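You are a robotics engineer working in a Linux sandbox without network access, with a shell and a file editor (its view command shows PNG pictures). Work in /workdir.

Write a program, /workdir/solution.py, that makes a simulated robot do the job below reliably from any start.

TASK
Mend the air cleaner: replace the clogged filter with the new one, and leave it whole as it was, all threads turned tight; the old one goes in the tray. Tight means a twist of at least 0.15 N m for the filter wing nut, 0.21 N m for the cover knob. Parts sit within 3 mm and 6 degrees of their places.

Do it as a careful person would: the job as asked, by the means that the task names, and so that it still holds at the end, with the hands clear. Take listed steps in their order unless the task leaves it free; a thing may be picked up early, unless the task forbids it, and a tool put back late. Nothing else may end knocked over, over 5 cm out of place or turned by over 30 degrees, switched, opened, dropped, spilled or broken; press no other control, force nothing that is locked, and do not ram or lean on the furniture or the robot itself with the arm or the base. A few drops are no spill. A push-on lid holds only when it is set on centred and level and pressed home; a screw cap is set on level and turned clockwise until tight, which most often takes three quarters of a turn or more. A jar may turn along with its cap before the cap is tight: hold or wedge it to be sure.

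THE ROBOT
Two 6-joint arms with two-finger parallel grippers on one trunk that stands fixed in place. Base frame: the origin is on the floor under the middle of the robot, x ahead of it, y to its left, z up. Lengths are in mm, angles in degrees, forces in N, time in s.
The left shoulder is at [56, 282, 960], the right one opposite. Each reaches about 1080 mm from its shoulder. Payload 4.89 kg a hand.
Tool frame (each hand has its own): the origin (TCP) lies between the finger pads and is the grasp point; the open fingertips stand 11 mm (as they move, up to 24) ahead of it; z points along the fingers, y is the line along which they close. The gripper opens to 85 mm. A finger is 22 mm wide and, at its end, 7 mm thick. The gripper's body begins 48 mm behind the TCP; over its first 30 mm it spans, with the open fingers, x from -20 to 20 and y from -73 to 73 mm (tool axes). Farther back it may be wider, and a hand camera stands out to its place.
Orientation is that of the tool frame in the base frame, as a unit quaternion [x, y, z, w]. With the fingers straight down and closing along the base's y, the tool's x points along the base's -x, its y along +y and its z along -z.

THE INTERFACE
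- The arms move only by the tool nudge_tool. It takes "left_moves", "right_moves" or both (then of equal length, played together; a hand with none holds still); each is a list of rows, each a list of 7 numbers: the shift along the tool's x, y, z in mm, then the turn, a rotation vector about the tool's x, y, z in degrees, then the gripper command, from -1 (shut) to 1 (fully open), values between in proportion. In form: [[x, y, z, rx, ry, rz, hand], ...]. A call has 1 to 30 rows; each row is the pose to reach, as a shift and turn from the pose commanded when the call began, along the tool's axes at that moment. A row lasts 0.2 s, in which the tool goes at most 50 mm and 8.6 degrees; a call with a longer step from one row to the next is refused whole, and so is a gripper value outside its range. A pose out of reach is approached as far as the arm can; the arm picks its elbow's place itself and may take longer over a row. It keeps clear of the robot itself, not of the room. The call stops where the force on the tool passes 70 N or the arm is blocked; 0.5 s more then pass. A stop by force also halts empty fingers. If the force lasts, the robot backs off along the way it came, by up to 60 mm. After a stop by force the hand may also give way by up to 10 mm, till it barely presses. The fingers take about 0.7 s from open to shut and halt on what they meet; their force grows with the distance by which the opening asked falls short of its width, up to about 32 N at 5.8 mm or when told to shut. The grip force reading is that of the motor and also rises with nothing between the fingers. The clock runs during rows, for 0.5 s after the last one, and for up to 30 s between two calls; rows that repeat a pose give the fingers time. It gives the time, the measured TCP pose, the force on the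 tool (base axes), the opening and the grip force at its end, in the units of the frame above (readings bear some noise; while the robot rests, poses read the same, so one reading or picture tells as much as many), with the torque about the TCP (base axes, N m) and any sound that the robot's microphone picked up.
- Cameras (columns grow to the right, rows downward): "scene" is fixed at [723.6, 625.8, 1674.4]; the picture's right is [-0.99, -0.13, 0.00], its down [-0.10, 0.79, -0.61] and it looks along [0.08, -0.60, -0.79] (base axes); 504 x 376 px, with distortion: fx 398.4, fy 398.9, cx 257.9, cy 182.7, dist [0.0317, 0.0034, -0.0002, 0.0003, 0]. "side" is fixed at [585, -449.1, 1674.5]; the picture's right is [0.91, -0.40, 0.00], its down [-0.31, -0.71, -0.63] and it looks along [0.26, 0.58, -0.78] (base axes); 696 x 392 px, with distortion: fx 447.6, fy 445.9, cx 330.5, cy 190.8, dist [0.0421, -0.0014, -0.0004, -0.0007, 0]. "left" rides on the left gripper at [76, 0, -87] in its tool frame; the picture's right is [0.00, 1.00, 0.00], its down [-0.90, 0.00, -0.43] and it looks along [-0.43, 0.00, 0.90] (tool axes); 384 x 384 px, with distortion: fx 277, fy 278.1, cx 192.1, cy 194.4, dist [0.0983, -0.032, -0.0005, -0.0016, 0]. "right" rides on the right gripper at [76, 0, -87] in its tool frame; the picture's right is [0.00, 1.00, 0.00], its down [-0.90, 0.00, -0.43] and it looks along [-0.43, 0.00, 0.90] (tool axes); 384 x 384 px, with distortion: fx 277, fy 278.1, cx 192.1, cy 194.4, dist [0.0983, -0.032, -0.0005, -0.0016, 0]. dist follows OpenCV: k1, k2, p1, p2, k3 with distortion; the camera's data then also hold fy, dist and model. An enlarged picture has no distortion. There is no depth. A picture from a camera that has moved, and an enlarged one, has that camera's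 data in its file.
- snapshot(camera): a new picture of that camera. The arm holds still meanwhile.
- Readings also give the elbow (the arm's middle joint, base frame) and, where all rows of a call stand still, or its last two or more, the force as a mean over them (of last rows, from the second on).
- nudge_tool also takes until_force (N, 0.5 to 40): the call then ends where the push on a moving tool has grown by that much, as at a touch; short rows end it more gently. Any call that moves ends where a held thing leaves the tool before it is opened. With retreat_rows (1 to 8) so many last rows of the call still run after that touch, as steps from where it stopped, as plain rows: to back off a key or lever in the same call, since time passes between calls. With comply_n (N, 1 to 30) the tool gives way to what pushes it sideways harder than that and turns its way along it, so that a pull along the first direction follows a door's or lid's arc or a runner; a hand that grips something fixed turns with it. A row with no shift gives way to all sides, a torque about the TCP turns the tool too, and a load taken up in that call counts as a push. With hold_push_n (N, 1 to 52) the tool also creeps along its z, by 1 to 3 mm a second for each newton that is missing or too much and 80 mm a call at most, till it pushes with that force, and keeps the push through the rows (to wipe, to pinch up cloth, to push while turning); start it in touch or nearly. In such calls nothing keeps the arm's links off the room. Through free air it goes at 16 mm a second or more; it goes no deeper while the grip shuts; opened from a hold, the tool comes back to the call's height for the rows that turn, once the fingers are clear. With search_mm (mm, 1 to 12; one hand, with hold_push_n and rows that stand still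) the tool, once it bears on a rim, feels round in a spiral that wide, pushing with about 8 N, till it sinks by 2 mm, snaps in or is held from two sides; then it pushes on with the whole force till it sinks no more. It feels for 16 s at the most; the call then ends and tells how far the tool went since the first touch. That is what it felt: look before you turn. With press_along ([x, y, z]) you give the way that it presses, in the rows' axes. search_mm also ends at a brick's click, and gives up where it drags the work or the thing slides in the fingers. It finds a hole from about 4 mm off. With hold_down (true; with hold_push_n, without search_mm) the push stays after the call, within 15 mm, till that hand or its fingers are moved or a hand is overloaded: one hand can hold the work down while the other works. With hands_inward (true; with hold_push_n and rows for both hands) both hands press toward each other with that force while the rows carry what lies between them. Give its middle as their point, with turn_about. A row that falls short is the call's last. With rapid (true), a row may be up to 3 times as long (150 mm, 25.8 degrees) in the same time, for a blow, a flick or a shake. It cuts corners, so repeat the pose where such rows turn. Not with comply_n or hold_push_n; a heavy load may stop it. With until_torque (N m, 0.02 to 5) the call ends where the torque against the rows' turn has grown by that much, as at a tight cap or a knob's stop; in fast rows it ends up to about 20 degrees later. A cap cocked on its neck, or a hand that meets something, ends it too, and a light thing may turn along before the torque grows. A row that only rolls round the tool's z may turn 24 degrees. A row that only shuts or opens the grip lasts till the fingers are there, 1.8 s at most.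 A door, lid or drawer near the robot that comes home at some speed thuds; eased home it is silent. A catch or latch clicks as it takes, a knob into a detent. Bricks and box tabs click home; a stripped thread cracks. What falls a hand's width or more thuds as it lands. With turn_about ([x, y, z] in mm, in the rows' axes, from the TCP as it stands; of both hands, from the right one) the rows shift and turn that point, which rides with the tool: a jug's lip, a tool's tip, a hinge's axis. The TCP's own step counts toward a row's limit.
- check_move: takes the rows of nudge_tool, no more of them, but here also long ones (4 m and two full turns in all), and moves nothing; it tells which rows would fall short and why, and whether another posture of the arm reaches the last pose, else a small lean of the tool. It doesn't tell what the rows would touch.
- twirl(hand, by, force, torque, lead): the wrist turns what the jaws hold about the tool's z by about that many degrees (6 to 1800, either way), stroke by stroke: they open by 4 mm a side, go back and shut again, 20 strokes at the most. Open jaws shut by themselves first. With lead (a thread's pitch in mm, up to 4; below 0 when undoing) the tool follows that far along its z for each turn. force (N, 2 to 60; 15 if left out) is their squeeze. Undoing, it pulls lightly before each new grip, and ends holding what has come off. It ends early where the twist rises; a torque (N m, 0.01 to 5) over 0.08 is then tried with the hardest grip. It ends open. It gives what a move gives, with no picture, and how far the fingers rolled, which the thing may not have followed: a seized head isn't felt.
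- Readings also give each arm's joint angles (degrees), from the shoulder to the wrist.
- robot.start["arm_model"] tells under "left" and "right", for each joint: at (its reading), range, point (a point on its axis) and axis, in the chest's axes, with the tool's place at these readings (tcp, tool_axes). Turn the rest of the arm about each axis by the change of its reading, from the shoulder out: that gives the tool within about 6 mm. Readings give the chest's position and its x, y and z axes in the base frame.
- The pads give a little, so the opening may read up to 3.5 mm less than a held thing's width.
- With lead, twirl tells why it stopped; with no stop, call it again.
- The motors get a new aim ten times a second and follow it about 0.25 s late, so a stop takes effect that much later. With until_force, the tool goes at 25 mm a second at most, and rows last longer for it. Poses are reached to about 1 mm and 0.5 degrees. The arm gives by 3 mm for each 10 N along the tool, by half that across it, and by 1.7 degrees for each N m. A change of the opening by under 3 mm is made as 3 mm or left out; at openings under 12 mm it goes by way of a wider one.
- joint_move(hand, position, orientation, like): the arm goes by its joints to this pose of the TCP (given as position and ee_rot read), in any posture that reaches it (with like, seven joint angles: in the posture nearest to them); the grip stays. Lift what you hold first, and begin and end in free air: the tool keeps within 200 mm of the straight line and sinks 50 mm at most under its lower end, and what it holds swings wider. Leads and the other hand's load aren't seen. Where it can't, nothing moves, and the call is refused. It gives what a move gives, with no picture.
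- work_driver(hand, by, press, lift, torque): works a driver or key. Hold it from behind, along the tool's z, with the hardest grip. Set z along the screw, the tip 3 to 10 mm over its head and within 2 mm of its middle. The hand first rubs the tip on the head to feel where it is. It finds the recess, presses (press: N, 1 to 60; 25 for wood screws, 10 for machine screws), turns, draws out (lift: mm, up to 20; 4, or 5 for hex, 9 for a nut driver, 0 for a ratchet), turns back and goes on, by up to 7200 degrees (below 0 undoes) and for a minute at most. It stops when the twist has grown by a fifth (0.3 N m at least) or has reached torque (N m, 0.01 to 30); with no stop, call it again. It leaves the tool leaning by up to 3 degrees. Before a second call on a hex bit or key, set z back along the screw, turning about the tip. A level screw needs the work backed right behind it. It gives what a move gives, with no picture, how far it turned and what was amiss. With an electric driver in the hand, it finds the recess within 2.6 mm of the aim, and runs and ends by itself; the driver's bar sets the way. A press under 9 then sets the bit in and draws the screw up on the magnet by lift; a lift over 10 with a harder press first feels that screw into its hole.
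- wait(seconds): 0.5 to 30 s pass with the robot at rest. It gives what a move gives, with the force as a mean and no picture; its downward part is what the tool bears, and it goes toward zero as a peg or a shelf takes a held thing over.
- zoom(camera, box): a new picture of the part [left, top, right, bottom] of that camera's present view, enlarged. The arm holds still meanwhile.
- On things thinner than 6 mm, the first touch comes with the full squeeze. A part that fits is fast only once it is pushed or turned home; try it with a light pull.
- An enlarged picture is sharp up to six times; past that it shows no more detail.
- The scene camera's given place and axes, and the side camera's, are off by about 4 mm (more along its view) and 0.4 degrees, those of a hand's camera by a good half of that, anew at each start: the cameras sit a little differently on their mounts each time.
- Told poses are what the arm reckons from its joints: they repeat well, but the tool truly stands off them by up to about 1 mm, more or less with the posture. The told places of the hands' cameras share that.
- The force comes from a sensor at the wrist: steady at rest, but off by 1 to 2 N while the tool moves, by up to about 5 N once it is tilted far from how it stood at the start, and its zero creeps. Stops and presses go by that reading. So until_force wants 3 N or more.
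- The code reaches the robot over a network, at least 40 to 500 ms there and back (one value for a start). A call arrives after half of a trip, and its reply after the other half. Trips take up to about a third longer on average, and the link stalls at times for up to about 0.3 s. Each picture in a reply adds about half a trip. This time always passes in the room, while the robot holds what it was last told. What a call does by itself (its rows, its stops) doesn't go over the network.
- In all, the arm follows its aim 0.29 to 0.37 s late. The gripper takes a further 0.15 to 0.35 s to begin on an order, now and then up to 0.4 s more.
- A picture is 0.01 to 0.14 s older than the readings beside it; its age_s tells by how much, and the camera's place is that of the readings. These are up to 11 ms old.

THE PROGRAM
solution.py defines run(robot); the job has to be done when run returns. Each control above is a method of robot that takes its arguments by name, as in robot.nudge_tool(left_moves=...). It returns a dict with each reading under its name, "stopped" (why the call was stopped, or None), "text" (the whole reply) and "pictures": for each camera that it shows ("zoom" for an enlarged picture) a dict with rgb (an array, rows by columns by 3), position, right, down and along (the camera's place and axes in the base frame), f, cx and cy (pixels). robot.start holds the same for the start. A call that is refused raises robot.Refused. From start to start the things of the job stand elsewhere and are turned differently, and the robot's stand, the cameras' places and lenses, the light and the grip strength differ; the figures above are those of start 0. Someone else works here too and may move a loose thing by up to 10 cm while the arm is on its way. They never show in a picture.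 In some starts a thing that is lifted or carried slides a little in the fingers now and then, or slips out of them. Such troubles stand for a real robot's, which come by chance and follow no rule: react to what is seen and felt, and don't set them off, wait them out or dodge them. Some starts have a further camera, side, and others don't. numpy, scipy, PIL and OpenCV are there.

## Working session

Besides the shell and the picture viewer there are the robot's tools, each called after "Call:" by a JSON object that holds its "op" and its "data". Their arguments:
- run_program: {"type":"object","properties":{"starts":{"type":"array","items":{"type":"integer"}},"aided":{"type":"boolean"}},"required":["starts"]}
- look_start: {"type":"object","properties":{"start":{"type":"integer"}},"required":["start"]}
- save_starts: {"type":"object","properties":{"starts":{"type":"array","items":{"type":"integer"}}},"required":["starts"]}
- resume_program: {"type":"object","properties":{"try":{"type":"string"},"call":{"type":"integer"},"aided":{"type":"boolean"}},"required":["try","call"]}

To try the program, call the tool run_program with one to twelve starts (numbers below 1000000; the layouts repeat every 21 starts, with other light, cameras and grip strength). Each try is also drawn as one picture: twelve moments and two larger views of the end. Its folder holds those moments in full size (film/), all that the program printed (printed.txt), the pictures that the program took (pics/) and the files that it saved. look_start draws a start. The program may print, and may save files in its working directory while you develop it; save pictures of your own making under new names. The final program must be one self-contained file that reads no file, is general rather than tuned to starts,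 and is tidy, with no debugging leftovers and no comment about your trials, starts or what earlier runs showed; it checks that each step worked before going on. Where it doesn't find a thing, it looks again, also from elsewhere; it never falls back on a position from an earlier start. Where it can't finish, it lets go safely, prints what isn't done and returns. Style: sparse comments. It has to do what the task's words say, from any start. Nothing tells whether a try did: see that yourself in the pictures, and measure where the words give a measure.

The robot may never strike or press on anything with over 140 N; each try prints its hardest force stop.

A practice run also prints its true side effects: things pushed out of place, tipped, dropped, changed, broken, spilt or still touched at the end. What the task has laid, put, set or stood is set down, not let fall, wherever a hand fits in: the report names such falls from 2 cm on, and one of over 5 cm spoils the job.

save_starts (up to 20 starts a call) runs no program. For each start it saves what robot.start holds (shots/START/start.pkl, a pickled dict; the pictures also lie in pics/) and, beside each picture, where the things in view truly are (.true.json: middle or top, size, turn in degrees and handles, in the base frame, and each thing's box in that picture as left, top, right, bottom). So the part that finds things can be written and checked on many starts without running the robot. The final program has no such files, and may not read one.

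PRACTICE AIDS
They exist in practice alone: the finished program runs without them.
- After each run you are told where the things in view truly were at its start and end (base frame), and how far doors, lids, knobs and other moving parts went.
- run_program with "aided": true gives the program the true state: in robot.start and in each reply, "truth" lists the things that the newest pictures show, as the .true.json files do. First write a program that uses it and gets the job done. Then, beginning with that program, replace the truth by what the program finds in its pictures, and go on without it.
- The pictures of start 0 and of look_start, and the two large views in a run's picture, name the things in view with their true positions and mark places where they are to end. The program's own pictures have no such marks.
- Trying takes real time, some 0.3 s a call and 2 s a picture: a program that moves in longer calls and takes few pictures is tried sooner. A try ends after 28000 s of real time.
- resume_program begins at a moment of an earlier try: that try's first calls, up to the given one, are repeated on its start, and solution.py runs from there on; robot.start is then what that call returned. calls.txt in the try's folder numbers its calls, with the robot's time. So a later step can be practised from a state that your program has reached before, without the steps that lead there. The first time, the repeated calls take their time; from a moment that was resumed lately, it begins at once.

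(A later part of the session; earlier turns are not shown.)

```bash
cd /workdir; cat src/50_steps.py; cat build.sh; cat w.sh; cat x_drop.py
```

```text
class Repair(Workshop):
    def __init__(self, robot):
        super().__init__(robot)
        self.arm, self.bumps, self.scrapped = None, [], False

    def survey(self):
        """Find the cleaner, the new filter and the tray, and choose the arm that works on the stud."""
        for arm in self.arms:
            self.travel(arm, [640, 170 * arm.sign, self.table + 410, 0, 0], alone=False)
        cleaner = Thing('air cleaner', CLEANER)
        self.find(cleaner, heights=self.cover.seat + np.array([0, -40, 40]), doubt=15)
        self.stud = cleaner.pose.t - UP * self.cover.seat
        cowl, redness = ring(92, 165) + [155, 0, 0], np.zeros(120)
        for camera in [arm.camera for arm in self.arms] + self.fixed[:1]:
            view = camera.snapshot()
            self.note_bench(view)
            points = np.vstack([Pose(turned(3 * k), self.stud)(cowl) for k in range(120)])
            redness += (view.shows(points) * np.clip(-view.tones_at(points)[:, 1], 0, 0.6)).reshape(120, -1).sum(1)
        self.heading = 3 * redness.argmax()
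        self.seat_parts()
        self.find(self.new)
        self.find(self.tray)
        self.arm = min(self.arms, key=lambda arm: apart(arm.home, self.stud))
        return True

    def seat_parts(self):
        for part in (self.knob, self.cover, self.nut, self.old):
            part.pose, part.lost, part.on_stud = Pose(np.eye(3), self.stud + UP * part.seat), False, True

    def over_stud(self, height, yaw=0):
        return np.r_[self.stud + UP * height, yaw, 0]

    def measure_stud(self):
        """Look at the knob from all round and feel its top; that also calibrates the hand's camera."""
        arm, knob, views, places = self.arm, self.knob, [], []
        top = knob.seat + knob.height
        arm.jaws(85)
        for back, height, yaw in ((70, 110, 0), (0, 50, 120), (0, 50, 0), (0, 50, -120)):
            self.travel(arm, self.over_stud(top + height, yaw) - [back, 0, 0, 0, 0])
            pose, quality = self.inspect(arm.camera, knob, knob.pose, 16, 8 if back else 0)
            if quality < SURE:
                raise Mishap("the knob doesn't show clearly")
            views.append(arm.camera.latest)
            places.append(pose.t)
            if back:
                self.stud = pose.t - UP * knob.seat
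                self.seat_parts()
        self.stud[:2] = np.mean(places[1:], axis=0)[:2]
        arm.jaws(0)
        arm.move(self.over_stud(top + 45, -120))
        if not arm.move(self.over_stud(top, -120), step=3, until_force=4):
            raise Mishap("the knob can't be felt")
        self.stud[2] = arm.stance[2] - fingertip(0) + 0.4 - top
        arm.move(self.over_stud(top + 45, -120))
        self.seat_parts()
        errors = []
        for view, place in zip(views[1:], places[1:]):
            seen = view.at_height(view.project(place + UP * knob.height), self.table + top)
            errors.append(view.axes @ (self.stud + UP * top - seen))
        views[0].calibrate(views[0].lens + np.r_[np.mean(errors, axis=0), 0, 0, 0, 0])
        pose, quality = fit(views, KNOB, knob.pose, [5, 5, 0.1, 0.01, 0.01, 0.01, 1.5, 1.5, 4, 0.2, 0.2, 0.2, 0.8])
        if quality < 0.55:
            raise Mishap("the looks at the knob don't agree")
        self.stud[:2], arm.camera.lens = pose.t[:2], views[0].lens
        self.seat_parts()
        for thing in (self.new, self.tray):
            thing.pose = thing.pose.shifted(UP * (self.table - thing.pose.t[2]))
        return True

    def spot_on_stud(self, part):
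        """Look whether the part is on the stud, and how high."""
        arm = self.arm
        self.travel(arm, self.over_stud(STUD_TOP + 50))
        arm.jaws(max(arm.opening, part.opening))
        seat = Pose(part.pose.R if part.on_stud else np.eye(3), self.stud + UP * part.seat)
        pose, quality = self.inspect(arm.camera, part, seat, 12, 4)
        ray = pose(UP * part.height) - arm.camera.latest.position
        pose = pose.shifted(ray * (ray[:2] @ (self.stud - pose.t)[:2]) / (ray[:2] @ ray[:2]))
        part.on_stud = (quality > 0.35 and pose.tilt < 10 and apart(pose.t, self.stud) < 2.5
                        and -5 < pose.t[2] - seat.t[2] < 15)
        if part.on_stud:
            part.pose = pose
        part.lost = not part.on_stud
        return part.on_stud

    def relocate(self, part):
        for arm in self.arms:
            if not arm.held and arm.opening == 0:
                arm.move(backed(arm.stance, 40), step=15)
                arm.jaws(70)
        self.robot.wait(seconds=1.5)
        if not (apart(part.middle, self.stud) < 40 and part.middle[2] > self.table + 110 and self.spot_on_stud(part)):
            self.find(part)

    def gate(self, part, grasp):
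        """Where the hand sets out for a grasp, going in along its fingers."""
        over = part.foot[2] + part.span(UP) - grasp[2] + fingertip(0)
        return backed(grasp, over + 16 + 1.2 * abs(grasp[4]))

    def plan_grasp(self, part, arms):
        """The best arm, grasp and opening; ways on which the hand has met something are shunned."""
        cylinders, least, best = self.obstacles(part), np.inf, None
        for cost, grasp, opening in sorted(part.grasps(), key=lambda option: option[0]):
            if cost >= least:
                break
            gate, balls = self.gate(part, grasp), hand_balls(opening)
            way = [grasp] + between(grasp, gate, 15) + [raised(gate, z) for z in (30, 60, 100, 150)]
            gap = clearance(way, balls, cylinders)
            if gap < -3 or headroom(grasp, balls[balls[:, 3] > 20], self.table) < 3:
                continue
            cost += np.interp(gap, [-3, 3, 12], [27, 9, 0])
            for bump in self.bumps:
                nearness = (np.array(between(gate, grasp, 4)) - bump) / [5, 5, 5, 20, 20]
                cost += 20 * np.exp(-0.5 * (nearness ** 2).sum(1).min())
            for arm, total in zip(arms, (cost, cost + 8)):
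                if total < least and arm.reaches(grasp) and arm.reaches(raised(gate, 60)):
                    least, best = total, (arm, grasp, opening)
        if not best:
            raise Unfinished(f"the {part.name} can't be reached")
        return best

    def pick(self, part, arms):
        """Take a loose part from where it rests; gives the arm that holds it."""
        arm, grasp, opening = self.plan_grasp(part, arms)
        for _ in range(4):
            self.travel(arm, self.gate(part, grasp))
            arm.jaws(opening)
            self.confirm(arm.camera, part)
            looker, (arm, grasp, opening) = arm, self.plan_grasp(part, arms)
            gate = self.gate(part, grasp)
            if looker is arm and np.abs(gate - arm.stance).max() < 20:
                break
        else:
            raise Mishap(f"the {part.name} doesn't stay in one place")
        arm.jaws(opening)
        arm.sync()
        arm.move(gate)
        try:
            if arm.move(grasp, until_force=5):
                self.bumps.append(arm.stance)
                if part.height < 30 or np.linalg.norm(arm.stance[:3] - grasp[:3]) > 10:
                    part.lost = True
                    raise Mishap(f'the hand met something beside the {part.name}')
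                arm.move(backed(arm.stance, 2))
            seen, width = part.pose, part.span(arm.pose.R[:, 1])
            self.confirm(arm.camera, part, 8)
            part.pose = seen
            arm.shut(part, width)
            arm.take(part)
            arm.move(gate, step=12)
        except Mishap:
            arm.jaws(opening)
            arm.move(gate, step=12)
            raise
        return arm

    def set_down(self, arm, spot):
        """Put the held part on that spot, as upright as the hold allows, and look at it."""
        part = arm.held
        tilt, lean = righting(arm.hold)
        lean = 0 if arm.holds_plainly() else lean
        balls, cylinders, options = hand_balls(arm.gap + 22), self.obstacles(part), []
        for yaw in (0, 45, -45, 90, -90, 135, -135):
            pose = tool_pose([0, 0, 0, yaw, lean]) @ arm.hold
            down = np.r_[spot - part.shape.foot(pose), yaw, lean]
            way = [down, raised(down, 100), backed(down, 70)]
            if all(arm.reaches(stance) for stance in way):
                away = pose.R[0, 2] if tilt else 0
                options.append((3 * away - min(8, clearance(way, balls, cylinders)), down))
        if not options:
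            self.bench_seen[apart(self.cells, spot) < 30] = False
            raise Mishap(f'the place for the {part.name} is out of reach')
        down = min(options, key=lambda option: option[0])[1]
        self.travel(arm, raised(down, 22))
        touched = arm.move(raised(down, -12), step=3, until_force=4)
        if not touched or arm.stance[2] > down[2] + 15:
            self.bench_seen[apart(self.cells, spot) < 30] = False
            arm.move(raised(arm.stance, 40), step=15)
            raise Mishap(f"the {part.name} can't be stood there")
        R = (tool_pose(down) @ arm.hold).R if tilt else turned(part.pose.yaw)
        part.pose = part.shape.resting(R, np.r_[part.middle[:2], spot[2]])
        arm.release(min(max(part.opening, arm.gap + 20), 84))
        arm.move(self.gate(part, arm.stance), step=15)
        self.confirm(arm.camera, part)

    def holder(self, part):
        return next((arm for arm in self.arms if arm.held is part), None)

    def fetch(self, part, arm):
        """Bring the part upright into this hand, or else a step nearer to that; tells whether it is there."""
        holder = self.holder(part) or self.pick(part, sorted(self.arms, key=lambda other: other is not arm))
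        if holder is arm and arm.holds_plainly():
            return True
        self.set_down(holder, self.free_spot({holder, arm}, part.middle, part))
        return False

    def take_hold(self, part, z, yaw):
        """Shut the jaws round a part on the stud, with the tool at that height and yaw."""
        arm, goal = self.arm, np.r_[self.stud[:2], z, yaw, 0]
        arm.jaws(part.opening)
        arm.sync()
        if arm.move(goal, **({'until_force': 6} if arm.stance[2] > z + 8 else {})):
            part.lost = True
            raise Mishap(f'the hand met something beside the {part.name}')
        if np.abs(arm.pose.t - goal[:3]).max() > 1.2:
            arm.settle(goal)
        arm.shut(part, part.width)

    def first_yaw(self, part, way):
        """Where a first stroke begins that turns the given way: for the nut, in line with its wings."""
        return way * ((way * part.pose.yaw + 130) % 180 - 130) if part.shape is NUT else -way * part.sweep

    def unscrew(self, part, z, yaw):
        arm = self.arm
        for _ in range(int(2 * part.thread * 180 / part.sweep)):
            z += (part.sweep - yaw) / 360
            arm.move(np.r_[self.stud[:2], z, part.sweep, 0])
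            turned_at = arm.pose.t[2]
            arm.move(raised(arm.stance, 3), step=1.5)
            if arm.pose.t[2] > turned_at + 1.7:
                return
            yaw = -part.sweep
            self.take_hold(part, z, yaw)
        raise Unfinished(f"the {part.name} doesn't come undone")

    def lift_off(self, part):
        arm = self.arm
        if part.shape is NUT and not self.spot_on_stud(part):
            raise Mishap("the wing nut doesn't show on the stud")
        z, yaw = part.pose.t[2] + part.grip, self.first_yaw(part, 1)
        self.travel(arm, self.over_stud(STUD_TOP + 45, yaw))
        self.take_hold(part, z, yaw)
        if part.thread:
            self.unscrew(part, z, yaw)
        part.pose = Pose(turned(arm.pose.yaw), arm.pose.t - UP * part.grip)
        arm.take(part)
        if arm.move(self.over_stud(STUD_TOP + 18 + part.grip, arm.stance[3]), until_force=15):
            arm.release(part.opening)
            part.lost = True
            raise Mishap(f'the {part.name} sticks on the stud')

    def check_hold(self, arm):
        """Look how the held part sits in the fingers; tells whether it is fit to go on the stud."""
        part, tool = arm.held, arm.pose
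        view = arm.camera.zoom(part.middle, part.shape.radius + 6, part)
        seeds = [part.pose.shifted(slide * tool.R[:, 2]) for slide in (0, -3, 3, -6, 6, 9, 12)]
        fits = [fit([view], part.shape, seed, [0.3, 0.2, 3, 0.2, 1.5, 10], tool.R) for seed in seeds]
        pose, quality = max(fits, key=lambda result: result[1])
        if quality > SURE:
            part.pose, arm.hold = pose, tool.inverse() @ pose
        return quality > SURE and pose.tilt < 4

    def mount(self, part):
        """Lower the held part over the stud as far as it slides, and let go; tells whether it went."""
        arm = self.arm

        def placing(height):
            stance = self.over_stud(height)
            hole = arm.hold(UP * (0 if part.thread else part.height))
            return np.r_[self.stud[:2] - (tool_pose(stance).R @ hole)[:2], stance[2] + arm.hold.t[2], 0, 0]

        self.travel(arm, placing(STUD_TOP + 20))
        if not self.check_hold(arm):
            return False
        rest = part.seat + part.thread
        arm.settle(placing(STUD_TOP + 8))
        for push in (4, 9):
            if part.pose.t[2] > self.table + rest + 2:
                arm.move(placing(rest - 4), step=4, until_force=push)
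        if part.pose.t[2] > self.table + rest + 2:
            arm.play([arm.stance] * 2, hold_push_n=8, search_mm=4)
            arm.sync()
            self.check_hold(arm)
        if part.pose.t[2] > self.table + rest + 3:
            arm.move(np.r_[arm.stance[:2], placing(STUD_TOP + 20)[2:]], step=10)
            return False
        arm.release(part.opening)
        part.on_stud, part.fallen = True, False
        return True

    def tighten(self, part):
        """Screw the part down till it bears the torque wanted."""
        arm = self.arm
        z, yaw = part.pose.t[2] + part.grip, self.first_yaw(part, -1)
        zero = arm.read('moment')[2]
        for _ in range(int(2 * part.thread * 180 / part.sweep)):
            self.take_hold(part, z, yaw)
            z = max(z - (yaw + part.sweep) / 360, self.table + part.seat + part.grip)
            end, slack, strained = np.r_[self.stud[:2], z - 0.5, -part.sweep, 0], 3, 0
            while arm.stance[3] > end[3] + 1:
                if slack >= 3:
                    slack = 0 if arm.move(end, until_torque=0.15) else slack
                    continue
                arm.move(np.r_[end[:3], max(arm.stance[3] - 6, end[3]), 0])
                twist = arm.read('moment')[2] - zero
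                slack, strained = slack + 1 if twist < 0.1 else 0, strained + (twist > 0.7 * TIGHT)
                if twist > TIGHT or strained > 7:
                    arm.jaws(part.opening)
                    return
            yaw = part.sweep
        arm.jaws(part.opening)
        raise Mishap(f"the {part.name} doesn't get tight")

    def put_aside(self, part):
        if part.on_stud:
            self.lift_off(part)
        if self.arm.held:
            self.set_down(self.arm, self.free_spot([self.arm], self.stud + [-50, 220 * self.arm.sign, 0], part))
        return True

    def place_in_tray(self, arms):
        """The arm that reaches into the tray, and the spot nearest to its middle."""
        for shorts, arm in itertools.product(((0, 10), (20, 28)), arms):
            for short in shorts:
                spot = self.tray.pose.t + [-short, 0, 4]
                if all(arm.reaches(np.r_[spot + [5, 0, self.old.grip + z], 0, 0]) for z in (0, 110)):
                    return arm, spot
        raise Unfinished("the tray can't be reached")

    def scrap(self, part):
        if self.tray.lost:
            self.find(self.tray)
        if part.on_stud:
            self.lift_off(part)
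        arms = sorted(self.arms, key=lambda arm: (not arm.held, arm is not self.arm))
        arm, spot = self.place_in_tray(arms)
        if not self.fetch(part, arm):
            return False
        self.travel(arm, np.r_[spot + [0, 0, part.grip + 110], 0, 0])
        self.confirm(arm.camera, self.tray, 30)
        chosen, spot = self.place_in_tray(sorted(self.arms, key=lambda other: other is not arm))
        if chosen is not arm:
            return False
        self.set_down(arm, spot)
        self.confirm(arm.camera, self.tray, 30)
        return self.tray.holds(part) and part.pose.tilt < 15

    def install(self, part):
        if not part.on_stud:
            if not self.fetch(part, self.arm):
                return False
            if not self.mount(part):
                self.put_aside(part)
                return False
        if part.thread:
            self.tighten(part)
        if not self.spot_on_stud(part):
            raise Mishap(f"the {part.name} doesn't show on the stud")
        if part.pose.t[2] > self.table + part.seat + 3.5:
            print(f"The {part.name} doesn't sit home.")
            self.put_aside(part)
            return False
        return True

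    def persist(self, step, *parts):
        """Repeat a step till it says that it is done; a part that went astray is looked for first."""
        for _ in range(14):
            try:
                for part in parts:
                    if part.lost:
                        self.relocate(part)
                if step(*parts):
                    return
            except Mishap as mishap:
                print(f'Trying again: {mishap}.')
        raise Unfinished('it went wrong too often')

    def steps(self):
        steps = [('find the things', self.survey), ('measure the stud', self.measure_stud)]
        steps += [(f'take off the {part.name}', self.put_aside, part) for part in (self.knob, self.cover, self.nut)]
        steps += [('put the clogged filter in the tray', self.scrap, self.old)]
        steps += [(f'fit the {part.name}', self.install, part) for part in (self.new, self.nut, self.cover, self.knob)]
        return steps

    def withdraw(self, arm):
        if arm.held:
            self.set_down(arm, self.free_spot([arm], arm.stance, arm.held))
        arm.jaws(max(arm.opening, min(arm.read('gripper_width') + 20, 85)))
        self.travel(arm, arm.home, alone=False)
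        return True


def run(robot):
    repair = Repair(robot)
    steps = repair.steps()
    try:
        while steps:
            repair.persist(*steps[0][1:])
            steps.pop(0)
        print('The air cleaner is whole again, with the new filter; the clogged one is in the tray.')
    except (Unfinished, robot.Refused) as trouble:
        print(f'Stopped: {trouble}. Not done: {", ".join(step[0] for step in steps)}.')
    for arm in repair.arms:
        try:
            repair.persist(functools.partial(repair.withdraw, arm))
        except (Unfinished, robot.Refused) as trouble:
            print(f"The {arm.side} hand couldn't withdraw: {trouble}.")
#!/bin/bash
cd /workdir; cat src/*.py > solution.py
[ "$1" = final ] || cat debug_tail.py $2 >> solution.py
python3 -c "import ast;ast.parse(open('solution.py').read());exec(open('solution.py').read())" && wc -l solution.py
w () 
{ 
    awk -v a=$2 -v b=$3 '$1>=a && $1<=b' runs/$1/trace.txt | cut -c1-${4:-190}
}

import random
_play0 = Arm.play
_DROP = dict(rng=None, left={}, armed=None)
def _dropping(self, stances, **k):
    import inspect as _i
    D = _DROP
    if D['rng'] is None: D['rng'] = random.Random(int(abs(self.robot.start['right_position'][1]) * 1000))
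    rng = D['rng']
    names = [f.function for f in _i.stack()[:12]]
    if self.held and 'travel' in names and len(stances) >= 4 and D['left'].setdefault(self.held.name, 1) > 0 and rng.random() < 0.6:
        n = rng.randrange(1, len(stances))
        D['left'][self.held.name] -= 1
        part = self.held; self.held = None
        rows, way = [], stances[:n + 1]
        _play0(self, stances[:max(1, n - 2)])
        self.opening = min(85, self.gap + 8)
        _play0(self, stances[max(1, n - 2):n + 2])
        part.pose = self.pose @ self.hold
        _say('DROP', part.name, part.middle)
        self.robot.wait(seconds=1.0)
        self.held = part; self.opening = 0
        return _play0(self, [self.stance])
    return _play0(self, stances, **k)
Arm.play = _dropping
```

```bash
cd /workdir; ./build.sh dev; cat debug_tail.py; ls runs | grep ^020; for s in 21 2 19; do echo == $s; cat runs/020_start$s/printed.txt | head -30; done
```

```text
1246 solution.py


# ---------------------------------------------------------------- development only
import pickle, time, traceback
np.set_printoptions(suppress=True, precision=1, linewidth=170)
_LOG, _OUT, _NOW = [], [], [0.0, {}]
_TN = {'knob': 'cover knob', 'cover': 'air cleaner cover', 'wing nut': 'filter wing nut', 'air cleaner': 'air cleaner cover'}
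def _say(*a): _OUT.append(f'{_NOW[0]:6.1f} ' + ' '.join(str(x) for x in a))
_print = print
def print(*a): _say('PRINT', *a); _print(round(_NOW[0]), *a)
def _truth(thing):
    t = _NOW[1].get(_TN.get(thing.name, thing.name)) or (thing.name == 'tray' and _NOW[1].get('scrap pan'))
    return '' if not t else f"true {t.get('centre') or t.get('top')} yaw {t.get('yaw')} tilt {t.get('tilt')}"
def _wrap(cls, name, after=None):
    f = getattr(cls, name)
    def g(self, *a, **k):
        d = ' '.join(getattr(x, 'name', None) or getattr(x, 'side', None) or str(np.round(x, 1) if isinstance(x, (np.ndarray, float)) else '') for x in a)
        if not after: _say('>', name, d)
        r = f(self, *a, **k)
        if after: after(self, r, *a, **k)
        return r
    setattr(cls, name, g)
def _inspected(self, r, camera, thing, pose, *a, **k):
    _LOG.append(dict(tag='inspect', name=thing.name, pic=camera.latest.picture, lens=camera.lens, screens=camera.latest.screens, seed=tuple(pose), pose=tuple(r[0]), q=r[1], time=_NOW[0], truth=dict(_NOW[1]), args=a))
    _say(f'  inspect#{len(_LOG)-1}', camera.name, thing.name, r[0](thing.shape.middle), 'yaw', round(r[0].yaw), 'tilt', round(r[0].tilt), 'moved', r[0].t - pose.t, 'q', round(r[1], 2), _truth(thing))
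def _held(self, r, arm):
    c = arm.camera
    _LOG.append(dict(tag='hold', name=arm.held.name, pic=c.latest.picture, lens=c.lens, screens=c.latest.screens, pose=tuple(arm.held.pose), q=float(r), time=_NOW[0], truth=dict(_NOW[1])))
    _say(f'  hold#{len(_LOG)-1}', r, arm.hold.t, 'tilt', round(arm.held.pose.tilt, 1), arm.held.middle, _truth(arm.held))
def _snapped(self, r):
    _LOG.append(dict(tag='snap', name=self.name, pic=r.picture, lens=self.lens, screens=r.screens, time=_NOW[0], truth=dict(_NOW[1])))
    _say(f'  snap#{len(_LOG)-1}', self.name)
def _played(self, r, stances, **k):
    _say('    play', self.side[0], len(stances), stances[-1], 'at', self.pose.t, round(self.pose.yaw), 'w', self.read('gripper_width'), 'Fz', self.read('force')[2], 'Mz', self.read('moment')[2], self.read('force')[:2], k or '', (self.reading['stopped'] or '')[:60] if r else '')
    if 'search_mm' in k: _say('      ', self.reading['text'][-300:].replace(chr(10), ' | ')); _print(round(_NOW[0]), 'searched', self.held.name)
for _n in ('find', 'free_spot'): _wrap(Workshop, _n)
for _n in ('measure_stud', 'spot_on_stud', 'pick', 'set_down', 'lift_off', 'mount', 'tighten', 'withdraw', 'relocate'): _wrap(Repair, _n)
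_wrap(Workshop, 'inspect', _inspected); _wrap(Repair, 'check_hold', _held); _wrap(Camera, 'snapshot', _snapped); _wrap(Arm, 'play', _played)
_wrap(Repair, 'measure_stud', lambda s, r: _say('STUD', s.stud, s.heading, np.round(s.arm.camera.lens, 2).tolist()))
_wrap(Repair, 'plan_grasp', lambda s, r, p, a: _say('  PLAN', p.name, 'tilt', round(p.pose.tilt), r[0].side, r[1], round(r[2])))
_wrap(Repair, 'tighten', lambda s, r, p: _say('TIGHT', p.name))
class _Robot:
    def __init__(s, r): s._r, s.start, s.Refused = r, r.start, r.Refused
    def __getattr__(s, n):
        def call(**k):
            out = getattr(s._r, n)(**k)
            _NOW[0] = out.get('time', _NOW[0])
            if out.get('truth'): _NOW[1] = {t['name']: t for t in out['truth']}
            return out
        return call
_run = run
def run(robot):
    try: _run(_Robot(robot))
    except Exception: _print(traceback.format_exc()[-900:])
    finally:
        _print('cpu', round(time.process_time()))
        pickle.dump(_LOG, open('log.pkl', 'wb')); open('trace.txt', 'w').write('\n'.join(_OUT) + '\n')
020_start19
020_start2
020_start21
020_start22
020_start25
020_start27
020_start28
020_start3
020_start34
020_start35
020_start38
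020_start5
== 21
164 Trying again: the knob slipped out of the fingers.
411 Trying again: the clogged filter slipped out of the fingers.
503 Trying again: the new filter slipped out of the fingers.
935 The air cleaner is whole again, with the new filter; the clogged one is in the tray.
cpu 45
== 2
197 Trying again: the cover slipped out of the fingers.
415 Trying again: the clogged filter slipped out of the fingers.
420 Stopped: the clogged filter can't be reached. Not done: put the clogged filter in the tray, fit the new filter, fit the wing nut, fit the cover, fit the knob.
cpu 23
== 19
186 Trying again: the knob slipped out of the fingers.
221 Trying again: the cover slipped out of the fingers.
428 Trying again: the wing nut slipped out of the fingers.
475 Trying again: the clogged filter slipped out of the fingers.
480 Stopped: the clogged filter can't be reached. Not done: put the clogged filter in the tray, fit the new filter, fit the wing nut, fit the cover, fit the knob.
cpu 45
```

```bash
cd /workdir; cat lk.py; cat t11.py; ls runs/020_start21
```

```text
exec(open('/workdir/dev.py').read())
SH={'knob':KNOB,'cover':COVER,'clogged filter':FILTER,'new filter':FILTER,'wing nut':NUT,'tray':TRAY,'air cleaner':CLEANER}
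def load(run): return pickle.load(open(f'/workdir/runs/{run}/log.pkl','rb'))
def vw(e): return View(e['pic'],e['lens'],e['screens'])
def show(e,txt='',over=True):
    v=vw(e)
    if 'pose' in e and over: return draw(v,SH[e['name']],Pose(*e['pose']),txt=txt+f" q{e['q']:.2f}")
    return draw(v,txt=txt)
import sys
if sys.argv[0].endswith('lk.py'):
    import sys
    ims=[]; cache={}
    for a in sys.argv[3:]:
        run,ids=a.split(':'); L=cache.setdefault(run,load(run))
        for i in ids.split(','): ims.append(show(L[int(i.rstrip('r'))],run[4:].replace('start','s')+'#'+i,not i.endswith('r')))
    mont(ims,'/workdir/v/a.png',int(sys.argv[1]),(int(sys.argv[2]),)*2)
import glob,pickle,json,time
for f in sorted(glob.glob('/workdir/src/*.py')): exec(open(f).read())
np.set_printoptions(suppress=True, precision=1, linewidth=170)
def world(k):
    class R: start=pickle.load(open(f'shots/{k}/start.pkl','rb'))
    T={}
    for f in glob.glob(f'shots/{k}/pics/*.true.json')+glob.glob(f'shots/pics/*_{k}_*.true.json')+glob.glob(f'shots/{k}/*.true.json'):
        j=json.load(open(f))
        for t in (j if isinstance(j,list) else j.get('things',[])): T[t['name']]=t
    w=Repair(R); return w,T
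if __name__=='__main__':
  for k in range(21):
    w,T=world(k)
    c=T.get('cover knob') or T.get('air cleaner cover')
    if not c or 'new filter' not in T or 'scrap pan' not in T: print(k,'missing',list(T)); continue
    w.stud=np.array([*c['centre'][:2],740.]); w.heading=0; w.seat_parts()
    for p in (w.knob,w.cover,w.nut,w.old): p.lost=True
    w.new.pose=Pose(np.eye(3),np.array([*T['new filter']['centre'][:2],740.])); w.new.lost=False
    w.tray.pose=Pose(turned(T['scrap pan']['yaw']),np.array([*T['scrap pan']['top'][:2],740.])); w.tray.lost=False
    w.arm=min(w.arms,key=lambda arm: apart(arm.home,w.stud))
    t=time.time()
    arm,g,o=w.plan_grasp(w.new,sorted(w.arms,key=lambda a:a is not w.arm))
    gate=w.gate(w.new,g)
    print(k,w.stud[1],(w.new.pose.t-w.stud)[:2],w.arm.side,arm.side,g,round(o),'gap',round(clearance([g]+between(g,gate,10),hand_balls(o),w.obstacles(w.new)),1),round(time.time()-t,1),'s')
calls.txt
film
film.png
log.pkl
pics
printed.txt
solution.py
trace.txt
```

Call:
{"op": "run_program", "data": {"starts": [2,3,5,19,4,6,7,13,14,15,17,18], "aided": true}}

```text
start 2: the program ran to its end; ended at 820 s after 459 calls; force stops 0; side effects: none; picture: runs/021_start2/film.png
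truly, at the start (base frame, mm): new filter middle [847.0, -95.0, 765.0], turned 7.0 degrees; air cleaner cover middle [820.0, -150.0, 893.0], turned -90.0 degrees; cover knob middle [820.0, -150.0, 943.0], turned -90.0 degrees; scrap pan top [802.0, -274.0, 744.0], turned 116.0 degrees
truly, at the end (base frame, mm): new filter middle [820.0, -150.0, 883.0], turned 80.0 degrees; air cleaner cover middle [819.0, -150.0, 893.0], turned -90.0 degrees; cover knob middle [820.0, -150.0, 943.0], turned 15.0 degrees; clogged filter middle [803.0, -276.0, 769.0], turned -90.0 degrees; scrap pan top [802.0, -274.0, 744.0], turned 116.0 degrees
814 The air cleaner is whole again, with the new filter; the clogged one is in the tray.
cpu 19

start 3: the program ran to its end; ended at 808 s after 469 calls; force stops 0; side effects: none; picture: runs/021_start3/film.png
truly, at the start (base frame, mm): new filter middle [764.0, 85.0, 765.0], turned -9.0 degrees; air cleaner cover middle [820.0, 250.0, 893.0], turned -90.0 degrees; cover knob middle [820.0, 250.0, 943.0], turned -90.0 degrees; scrap pan top [860.0, -60.0, 744.0], turned -90.0 degrees
truly, at the end (base frame, mm): new filter middle [820.0, 250.0, 883.0], turned -9.0 degrees; air cleaner cover middle [820.0, 250.0, 893.0], turned -90.0 degrees; cover knob middle [820.0, 250.0, 943.0], turned 13.0 degrees; clogged filter middle [860.0, -63.0, 769.0], turned -89.0 degrees; scrap pan top [860.0, -60.0, 744.0], turned -90.0 degrees
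800 The air cleaner is whole again, with the new filter; the clogged one is in the tray.
cpu 14

start 5: the program ran to its end; ended at 859 s after 442 calls; force stops 0; side effects: none; picture: runs/021_start5/film.png
truly, at the start (base frame, mm): new filter middle [800.0, 95.0, 765.0], turned 165.0 degrees; air cleaner cover middle [820.0, 200.0, 893.0], turned -90.0 degrees; cover knob middle [820.0, 200.0, 943.0], turned -90.0 degrees; scrap pan top [860.0, -110.0, 744.0], turned -90.0 degrees
truly, at the end (base frame, mm): new filter middle [820.0, 200.0, 883.0], turned 150.0 degrees; air cleaner cover middle [820.0, 200.0, 893.0], turned -90.0 degrees; cover knob middle [820.0, 200.0, 943.0], turned 8.0 degrees; clogged filter middle [859.0, -110.0, 769.0], turned -90.0 degrees; scrap pan top [860.0, -110.0, 744.0], turned -90.0 degrees
850 The air cleaner is whole again, with the new filter; the clogged one is in the tray.
cpu 13

start 19: the program ran to its end; ended at 885 s after 483 calls; force stops 0; side effects: none; picture: runs/021_start19/film.png
truly, at the start (base frame, mm): new filter middle [783.0, 154.0, 765.0], turned -103.0 degrees; air cleaner cover middle [820.0, 200.0, 893.0], turned -90.0 degrees; cover knob middle [820.0, 200.0, 943.0], turned -90.0 degrees; scrap pan top [865.0, 3.0, 744.0], turned -4.0 degrees
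truly, at the end (base frame, mm): new filter middle [820.0, 199.0, 883.0], turned -118.0 degrees; air cleaner cover middle [821.0, 199.0, 893.0], turned -91.0 degrees; cover knob middle [820.0, 200.0, 943.0], turned 16.0 degrees; clogged filter middle [844.0, 3.0, 769.0], turned -90.0 degrees; scrap pan top [865.0, 3.0, 744.0], turned -4.0 degrees
878 The air cleaner is whole again, with the new filter; the clogged one is in the tray.
cpu 14

start 4: the program ran to its end; ended at 904 s after 443 calls; force stops 0; side effects: none; picture: runs/021_start4/film.png
truly, at the start (base frame, mm): new filter middle [759.0, 114.0, 765.0], turned 168.0 degrees; air cleaner cover middle [820.0, 250.0, 893.0], turned -90.0 degrees; cover knob middle [820.0, 250.0, 943.0], turned -90.0 degrees; scrap pan top [822.0, -27.0, 744.0], turned 41.0 degrees
truly, at the end (base frame, mm): new filter middle [820.0, 250.0, 883.0], turned 166.0 degrees; air cleaner cover middle [821.0, 250.0, 893.0], turned -90.0 degrees; cover knob middle [820.0, 250.0, 943.0], turned 14.0 degrees; clogged filter middle [821.0, -26.0, 769.0], turned -90.0 degrees; scrap pan top [822.0, -27.0, 744.0], turned 41.0 degrees
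897 The air cleaner is whole again, with the new filter; the clogged one is in the tray.
cpu 12

start 6: the program ran to its end; ended at 804 s after 458 calls; force stops 0; side effects: none; picture: runs/021_start6/film.png
truly, at the start (base frame, mm): new filter middle [753.0, -22.0, 765.0], turned -36.0 degrees; air cleaner cover middle [820.0, 100.0, 893.0], turned -90.0 degrees; cover knob middle [820.0, 100.0, 943.0], turned -90.0 degrees; scrap pan top [860.0, -210.0, 744.0], turned -90.0 degrees
truly, at the end (base frame, mm): new filter middle [820.0, 99.0, 883.0], turned -36.0 degrees; air cleaner cover middle [820.0, 100.0, 893.0], turned -90.0 degrees; cover knob middle [820.0, 100.0, 943.0], turned 7.0 degrees; clogged filter middle [858.0, -210.0, 769.0], turned -90.0 degrees; scrap pan top [860.0, -210.0, 744.0], turned -90.0 degrees
796 The air cleaner is whole again, with the new filter; the clogged one is in the tray.
cpu 15

start 7: the program ran to its end; ended at 897 s after 450 calls; force stops 0; side effects: none; picture: runs/021_start7/film.png
truly, at the start (base frame, mm): new filter middle [838.0, -19.0, 765.0], turned 30.0 degrees; air cleaner cover middle [820.0, 150.0, 893.0], turned -90.0 degrees; cover knob middle [820.0, 150.0, 943.0], turned -90.0 degrees; scrap pan top [860.0, -160.0, 744.0], turned -90.0 degrees
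truly, at the end (base frame, mm): new filter middle [821.0, 150.0, 883.0], turned 30.0 degrees; air cleaner cover middle [820.0, 150.0, 893.0], turned -91.0 degrees; cover knob middle [820.0, 150.0, 943.0], turned 14.0 degrees; clogged filter middle [861.0, -165.0, 769.0], turned -90.0 degrees; scrap pan top [860.0, -160.0, 744.0], turned -90.0 degrees
889 The air cleaner is whole again, with the new filter; the clogged one is in the tray.
cpu 13

start 13: the program ran to its end; ended at 778 s after 451 calls; force stops 0; side effects: none; picture: runs/021_start13/film.png
truly, at the start (base frame, mm): new filter middle [743.0, 32.0, 765.0], turned 56.0 degrees; air cleaner cover middle [820.0, 150.0, 893.0], turned -90.0 degrees; cover knob middle [820.0, 150.0, 943.0], turned -90.0 degrees; scrap pan top [766.0, -136.0, 744.0], turned -110.0 degrees
truly, at the end (base frame, mm): new filter middle [821.0, 150.0, 883.0], turned 49.0 degrees; air cleaner cover middle [821.0, 150.0, 893.0], turned -91.0 degrees; cover knob middle [820.0, 150.0, 943.0], turned 11.0 degrees; clogged filter middle [756.0, -136.0, 769.0], turned -90.0 degrees; scrap pan top [766.0, -136.0, 744.0], turned -110.0 degrees
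772 The air cleaner is whole again, with the new filter; the clogged one is in the tray.
cpu 12

start 14: the program ran to its end; ended at 816 s after 495 calls; force stops 0; side effects: none; picture: runs/021_start14/film.png
truly, at the start (base frame, mm): new filter middle [751.0, 36.0, 765.0], turned -178.0 degrees; air cleaner cover middle [820.0, 150.0, 893.0], turned -90.0 degrees; cover knob middle [820.0, 150.0, 943.0], turned -90.0 degrees; scrap pan top [825.0, -94.0, 744.0], turned -13.0 degrees
truly, at the end (base frame, mm): new filter middle [820.0, 150.0, 883.0], turned -178.0 degrees; air cleaner cover middle [820.0, 151.0, 893.0], turned -89.0 degrees; cover knob middle [820.0, 150.0, 943.0], turned 7.0 degrees; clogged filter middle [824.0, -95.0, 769.0], turned -89.0 degrees; scrap pan top [825.0, -94.0, 744.0], turned -13.0 degrees
809 The air cleaner is whole again, with the new filter; the clogged one is in the tray.
cpu 14

start 15: the program ran to its end; ended at 779 s after 456 calls; force stops 0; side effects: none; picture: runs/021_start15/film.png
truly, at the start (base frame, mm): new filter middle [727.0, 99.0, 765.0], turned 163.0 degrees; air cleaner cover middle [820.0, 150.0, 893.0], turned -90.0 degrees; cover knob middle [820.0, 150.0, 943.0], turned -90.0 degrees; scrap pan top [860.0, -160.0, 744.0], turned -90.0 degrees
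truly, at the end (base frame, mm): new filter middle [820.0, 150.0, 883.0], turned 164.0 degrees; air cleaner cover middle [821.0, 149.0, 893.0], turned -90.0 degrees; cover knob middle [820.0, 150.0, 943.0], turned 12.0 degrees; clogged filter middle [861.0, -161.0, 769.0], turned -90.0 degrees; scrap pan top [860.0, -160.0, 744.0], turned -90.0 degrees
313 Trying again: the hand met something beside the wing nut.
772 The air cleaner is whole again, with the new filter; the clogged one is in the tray.
cpu 13

start 17: the program ran to its end; ended at 802 s after 448 calls; force stops 0; side effects: none; picture: runs/021_start17/film.png
truly, at the start (base frame, mm): new filter middle [784.0, -10.0, 765.0], turned -85.0 degrees; air cleaner cover middle [820.0, 150.0, 893.0], turned -90.0 degrees; cover knob middle [820.0, 150.0, 943.0], turned -90.0 degrees; scrap pan top [860.0, -160.0, 744.0], turned -90.0 degrees
truly, at the end (base frame, mm): new filter middle [821.0, 150.0, 883.0], turned -80.0 degrees; air cleaner cover middle [820.0, 150.0, 893.0], turned -90.0 degrees; cover knob middle [820.0, 150.0, 943.0], turned 12.0 degrees; clogged filter middle [860.0, -161.0, 769.0], turned -90.0 degrees; scrap pan top [860.0, -160.0, 744.0], turned -90.0 degrees
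447 Trying again: the new filter isn't where it was.
794 The air cleaner is whole again, with the new filter; the clogged one is in the tray.
cpu 13

start 18: the program ran to its end; ended at 819 s after 451 calls; force stops 0; side effects: none; picture: runs/021_start18/film.png
truly, at the start (base frame, mm): new filter middle [815.0, 87.0, 765.0], turned -32.0 degrees; air cleaner cover middle [820.0, 250.0, 893.0], turned -90.0 degrees; cover knob middle [820.0, 250.0, 943.0], turned -90.0 degrees; scrap pan top [860.0, -60.0, 744.0], turned -90.0 degrees
truly, at the end (base frame, mm): new filter middle [821.0, 250.0, 883.0], turned -33.0 degrees; air cleaner cover middle [820.0, 250.0, 893.0], turned -89.0 degrees; cover knob middle [820.0, 250.0, 943.0], turned 13.0 degrees; clogged filter middle [862.0, -61.0, 769.0], turned -90.0 degrees; scrap pan top [860.0, -60.0, 744.0], turned -90.0 degrees
812 The air cleaner is whole again, with the new filter; the clogged one is in the tray.
cpu 13
```

```bash
cd /workdir; grep -ih "sound\|crack\|thud\|click" runs/021_*/calls.txt | cut -c1-200 | sort | uniq -c | sort -rn | head; head -5 runs/021_start2/calls.txt | cut -c1-300; for r in runs/021_*; do echo $r $(grep -B2 TIGHT $r/trace.txt | grep -o "Mz [-0-9.]*" | tr '\n' ' '); done; . w.sh; w 021_start15 295 335
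```

```text
1 2.0 s nudge_tool
2 4.2 s nudge_tool
3 4.4 s snapshot
4 6.4 s zoom
5 7.0 s snapshot
runs/021_start13 Mz 0.48 Mz 0.0 Mz 0.56 Mz -0.02
runs/021_start14 Mz 0.51 Mz 0.01 Mz 0.57 Mz 0.01
runs/021_start15 Mz 0.49 Mz 0.0 Mz 0.52 Mz 0.0
runs/021_start17 Mz 0.5 Mz 0.01 Mz 0.51 Mz -0.03
runs/021_start18 Mz 0.48 Mz 0.01 Mz 0.5 Mz 0.0
runs/021_start19 Mz 0.52 Mz 0.01 Mz 0.51 Mz 0.03
runs/021_start2 Mz 0.5 Mz 0.01 Mz 0.47 Mz 0.0
runs/021_start3 Mz 0.55 Mz 0.0 Mz 0.53 Mz 0.0
runs/021_start4 Mz 0.53 Mz 0.0 Mz 0.49 Mz 0.01
runs/021_start5 Mz 0.56 Mz -0.01 Mz 0.57 Mz -0.01
runs/021_start6 Mz 0.52 Mz 0.01 Mz 0.55 Mz 0.01
runs/021_start7 Mz 0.53 Mz 0.0 Mz 0.5 Mz 0.01
 295.4     play l 2 [820.5 148.7 940.7  90.    0. ] at [820.4 151.4 937.3] 90 w 16.3 Fz -5.6 Mz -0.01 [0.2 5. ]  
 297.4     play l 1 [820.5 148.7 940.7  90.    0. ] at [820.4 151.5 937.3] 90 w 50.7 Fz 0.1 Mz 0.0 [ 0.8 -0.2]  
 299.8     play l 9 [820.5 148.7 937.7 -90.    0. ] at [820.5 145.8 941.3] -90 w 50.7 Fz -0.1 Mz 0.0 [-0.6  0.4]  
 300.7     play l 1 [820.5 148.7 937.7 -90.    0. ] at [820.3 149.2 938. ] -90 w 50.7 Fz 0.0 Mz -0.01 [0.9 0.2]  
 301.6     play l 1 [820.6 148.4 937.6 -90.    0. ] at [820.3 149.1 937.8] -90 w 50.7 Fz -0.1 Mz 0.0 [0.4 0.2]  
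 302.5     play l 1 [820.7 148.1 937.5 -90.    0. ] at [820.3 149.1 937.8] -90 w 50.7 Fz 0.0 Mz 0.01 [0.8 0. ]  
 303.4     play l 1 [820.8 147.9 937.5 -90.    0. ] at [821.1 147.7 937.9] -90 w 50.7 Fz 0.1 Mz 0.0 [0.  0.3]  
 305.3     play l 1 [820.5 148.7 937.7 -90.    0. ] at [820.4 147.7 937.6] -90 w 16.3 Fz 0.2 Mz 0.0 [-2.6  0.3]  
 307.9     play l 9 [820.5 148.7 938.2  90.    0. ] at [820.2 152.1 938.2] 90 w 16.3 Fz 0.8 Mz -0.03 [-2.4 10.8]  
 309.0     play l 2 [820.5 148.7 941.2  90.    0. ] at [820.2 152.1 938.2] 90 w 16.3 Fz -4.7 Mz -0.02 [-1.5 10.3]  
 310.9     play l 1 [820.5 148.7 941.2  90.    0. ] at [820.2 152.2 938.1] 91 w 50.7 Fz -0.4 Mz 0.0 [0.8 0.1]  
 313.4     play l 9 [820.5 148.7 938.2 -90.    0. ] at [821.2 144.2 941.3] -91 w 50.3 Fz 0.0 Mz -0.01 [0.7 0. ]  
 313.4 PRINT Trying again: the hand met something beside the wing nut.
 313.4 > relocate wing nut
 315.5 > spot_on_stud wing nut
 318.6     play l 12 [820.5 148.7 996.1   0.    0. ] at [820.4 148.1 996.1] 0 w 50.7 Fz 0.0 Mz 0.0 [ 0.8 -0.4]  
 318.6   inspect#16 left wing nut [820.7 148.9 921.4] yaw 76 tilt 0 moved [0.2 0.3 3.8] q 0.59 true [820.0, 150.0, 922.0] yaw -104.0 tilt 0
 318.6 > lift_off wing nut
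 318.6 > spot_on_stud wing nut
 319.8     play l 1 [820.5 148.7 996.1   0.    0. ] at [819.5 149.2 995.8] 0 w 50.7 Fz 0.0 Mz 0.0 [ 0.6 -0.6]  
 319.8   inspect#17 left wing nut [820.9 149.  921.1] yaw 76 tilt 0 moved [0.4 0.3 3.5] q 0.58 true [820.0, 150.0, 922.0] yaw -104.0 tilt 0
 322.2     play l 6 [ 820.5  148.7  991.1 -104.     0. ] at [821.2 149.2 991.5] -104 w 50.7 Fz 0.5 Mz -0.01 [0.4 0. ]  
 325.0     play l 2 [ 820.5  148.7  938.4 -104.     0. ] at [820.9 148.2 937.8] -104 w 50.7 Fz 0.0 Mz 0.0 [0.4 0.2] {'until_force': 6} 
 326.4     play l 1 [ 820.5  148.7  938.4 -104.     0. ] at [819.7 148.3 937.8] -104 w 16.7 Fz -0.1 Mz 0.01 [-3.1  0.7]  
 329.1     play l 10 [820.5 148.7 938.9  90.    0. ] at [820.1 151.3 938.5] 90 w 16.7 Fz -0.6 Mz -0.01 [-1.   8.1]  
 330.2     play l 2 [820.5 148.7 941.9  90.    0. ] at [820.1 151.3 938.5] 90 w 16.7 Fz -5.9 Mz -0.01 [1.2 7.8]  
 332.1     play l 1 [820.5 148.7 941.9  90.    0. ] at [820.1 151.3 938.6] 91 w 50.0 Fz -0.1 Mz 0.0 [0.7 0. ]  
 334.6     play l 9 [820.5 148.7 938.9 -90.    0. ] at [821.3 145.7 942. ] -91 w 50.0 Fz -0.1 Mz 0.0 [0.6 0.1]  
```

View /workdir/runs/021_start2/film.png

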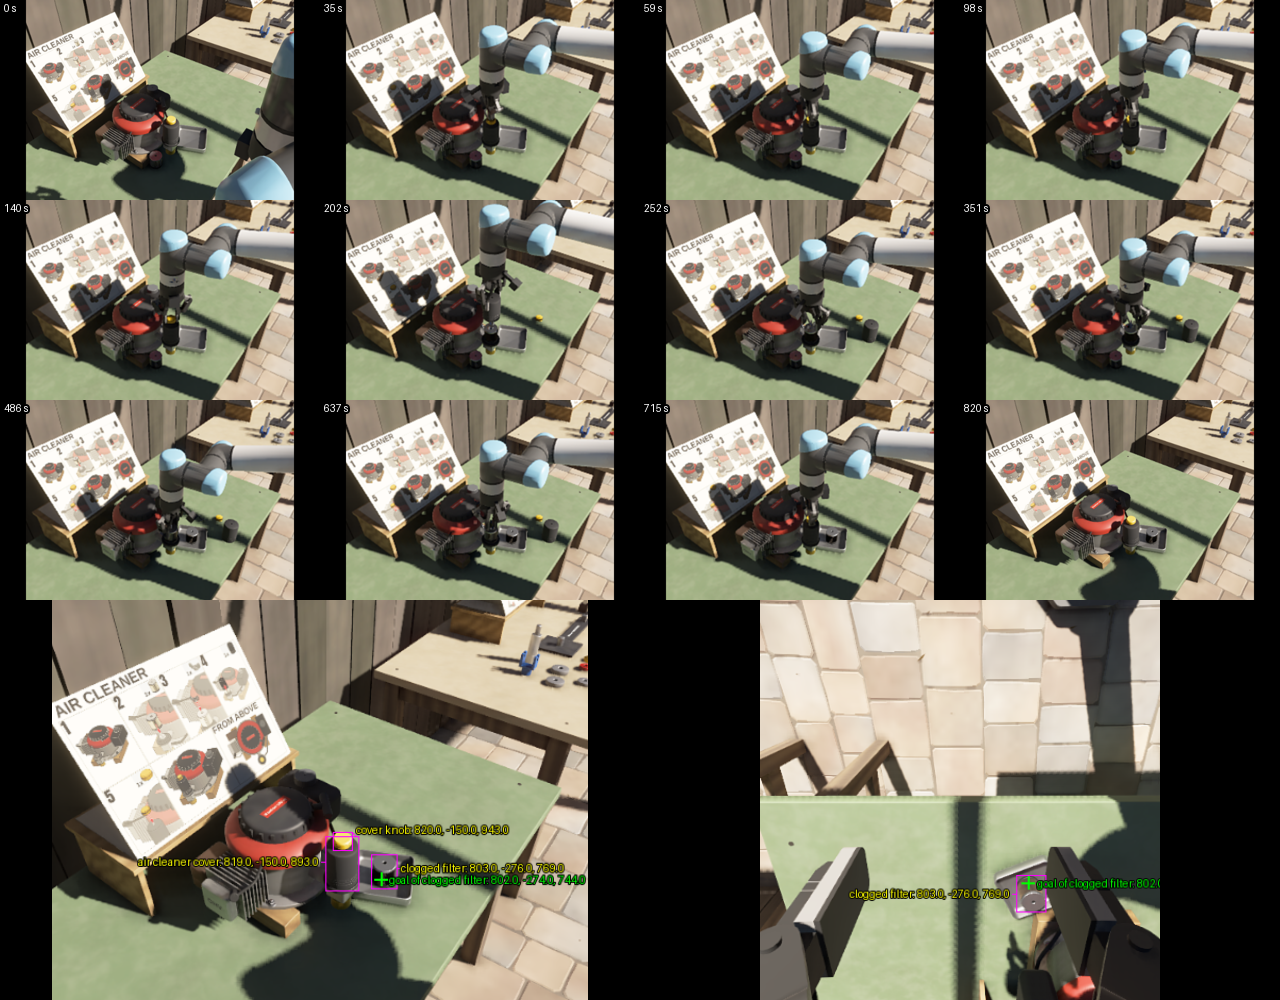

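```bash
cd /workdir; . w.sh; w 020_start21 400 470 170
```

```text
 402.9     play l 3 [ 819.3  148.6 1011.2    0.     0. ] at [ 818.8  148.6 1011.2] 0 w 47.3 Fz -1.1 Mz 0.0 [ 0.  -0.4] {'until_force': 15} 
 405.1     play l 7 [ 808.3   40.3 1011.2   -0.1    0. ] at [ 808.6   39.9 1011.7] 0 w 47.3 Fz 0.4 Mz 0.0 [-0.4  0.2]  
 406.6     play l 4 [803.7  -7.8 962.3  -0.1   0. ] at [804.6  -7.9 963.4] 0 w 47.3 Fz -0.4 Mz 0.0 [0.  0.7]  
 408.2     play l 4 [799.  -56.  913.4  -0.    0. ] at [799.9 -56.7 914.8] 0 w 55.1 Fz 0.3 Mz 0.01 [0.1 0.3]  
 408.2 DROP clogged filter [800.  -56.8 892.7]
 411.3 PRINT Trying again: the clogged filter slipped out of the fingers.
 411.3 > relocate clogged filter
 412.7     play l 3 [799.  -56.  953.4  -0.    0. ] at [799.  -56.8 954.1] 0 w 0.0 Fz -0.3 Mz 0.0 [0.2 0. ]  
 414.4     play l 1 [799.  -56.  953.4  -0.    0. ] at [799.1 -56.7 954.5] 0 w 70.0 Fz -0.4 Mz 0.01 [-0.2  0. ]  
 416.5 > find clogged filter
 416.5   snap#18 left
 416.5   inspect#19 left clogged filter [772.1 -87.7 764.8] yaw -109 tilt 88 moved [ 1.9 -1.8 -0. ] q 0.69 true [773.0, -86.0, 768.0] yaw -19.0 tilt 90
 416.5 > pick clogged filter 
 416.5   PLAN clogged filter tilt 88 right [768.4 -98.7 786.7  71.5  30. ] 72
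 426.8     play l 18 [ 450.  420. 1150.    0.    0.] at [ 450.4  419.7 1150.4] 0 w 70.0 Fz -0.4 Mz -0.01 [ 0.3 -0.4]  
 430.6     play r 15 [ 755.9 -136.1  855.    71.5   30. ] at [ 755.8 -136.9  853.9] 71 w 85.3 Fz -0.6 Mz 0.19 [ 1.5 -2.2]  
 432.0     play r 1 [ 755.9 -136.1  855.    71.5   30. ] at [ 755.9 -137.3  853.4] 72 w 72.1 Fz -1.1 Mz 0.19 [ 1.4 -1.9]  
 432.0   inspect#20 right clogged filter [770.4 -82.3 764.7] yaw -108 tilt 88 moved [-1.7  5.3  0. ] q 0.74 true [773.0, -86.0, 768.0] yaw -19.0 tilt 90
 432.0   PLAN clogged filter tilt 88 right [766.7 -93.4 786.7  71.5  30. ] 72
 433.9     play r 1 [ 754.2 -130.8  854.9   71.5   30. ] at [ 753.8 -130.8  854.8] 71 w 72.4 Fz -0.9 Mz 0.16 [ 0.9 -1.9]  
 437.8     play r 2 [766.7 -93.4 786.7  71.5  30. ] at [766.8 -93.5 787. ] 71 w 72.1 Fz -0.5 Mz 0.2 [ 1.7 -1.1] {'until_force': 5} 
 437.8   inspect#21 right clogged filter [771.2 -80.  764.4] yaw -109 tilt 89 moved [ 0.7  2.3 -0.1] q 0.77 true [773.0, -86.0, 768.0] yaw -19.0 tilt 90
 440.5     play r 1 [766.7 -93.4 786.7  71.5  30. ] at [766.6 -93.  788.8] 72 w 46.2 Fz 3.4 Mz 0.19 [ 0.8 -1.6]  
 442.6     play r 7 [ 754.2 -130.8  854.9   71.5   30. ] at [ 754.2 -130.8  854.9] 72 w 46.2 Fz -1.7 Mz 0.18 [ 1.4 -1.4]  
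 442.6 > free_spot  [ 757.7 -120.1  830.8] clogged filter
 442.6 > set_down right [ 690.  -190.   740.2]
 447.6     play r 19 [ 706.8 -206.8  799.1  -45.   -58.4] at [ 706.6 -206.1  799.1] -45 w 46.2 Fz 0.7 Mz 0.19 [0.1 2. ]  
 450.2     play r 12 [ 706.8 -206.8  765.1  -45.   -58.4] at [ 707.  -206.5  776.6] -45 w 46.2 Fz 2.0 Mz 0.19 [-0.1  2.1] {'until_force': 4} stopped in row 10 (right hand
 451.8     play r 1 [ 707.  -206.5  776.6  -44.9  -58.4] at [ 707.  -206.5  776.6] -45 w 72.1 Fz 2.1 Mz 0.2 [0.2 1.9]  
 454.3     play r 9 [ 781.7 -281.   841.5  -44.9  -58.4] at [ 780.7 -281.4  841.9] -45 w 72.1 Fz 1.6 Mz 0.19 [-0.4  2.5]  
 454.3   inspect#22 right clogged filter [ 694.  -189.1  765.2] yaw 0 tilt 0 moved [3.8 0.7 0.1] q 0.77 true [691.0, -191.0, 765.0] yaw -173.0 tilt 0
 454.3 > pick clogged filter 
 454.3   PLAN clogged filter tilt 0 left [ 694.1 -189.1  787.2    0.     0. ] 72
 458.7     play r 14 [ 450. -420. 1150.    0.    0.] at [ 450.4 -420.9 1149.3] 0 w 72.1 Fz 0.0 Mz 0.0 [-0.2  0. ]  
 463.9     play l 21 [ 694.1 -189.1  830.6    0.     0. ] at [ 694.2 -188.3  827.7] 0 w 70.0 Fz -0.1 Mz 0.01 [0.1 0.4]  
 465.5     play l 1 [ 694.1 -189.1  830.6    0.     0. ] at [ 694.2 -188.4  828. ] 0 w 73.1 Fz -0.1 Mz 0.01 [0.1 0.5]  
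 465.5   inspect#23 left clogged filter [ 690.2 -192.5  765.2] yaw -4 tilt 0 moved [-3.7 -3.5 -0. ] q 0.82 true [691.0, -191.0, 765.0] yaw -173.0 tilt 0
 465.5   PLAN clogged filter tilt 0 left [ 690.2 -192.5  787.2    0.     0. ] 72
 467.7     play l 1 [ 690.2 -192.5  830.6    0.     0. ] at [ 689.9 -192.   830.7] 0 w 73.1 Fz 0.3 Mz -0.01 [ 0.8 -0.1]  
```

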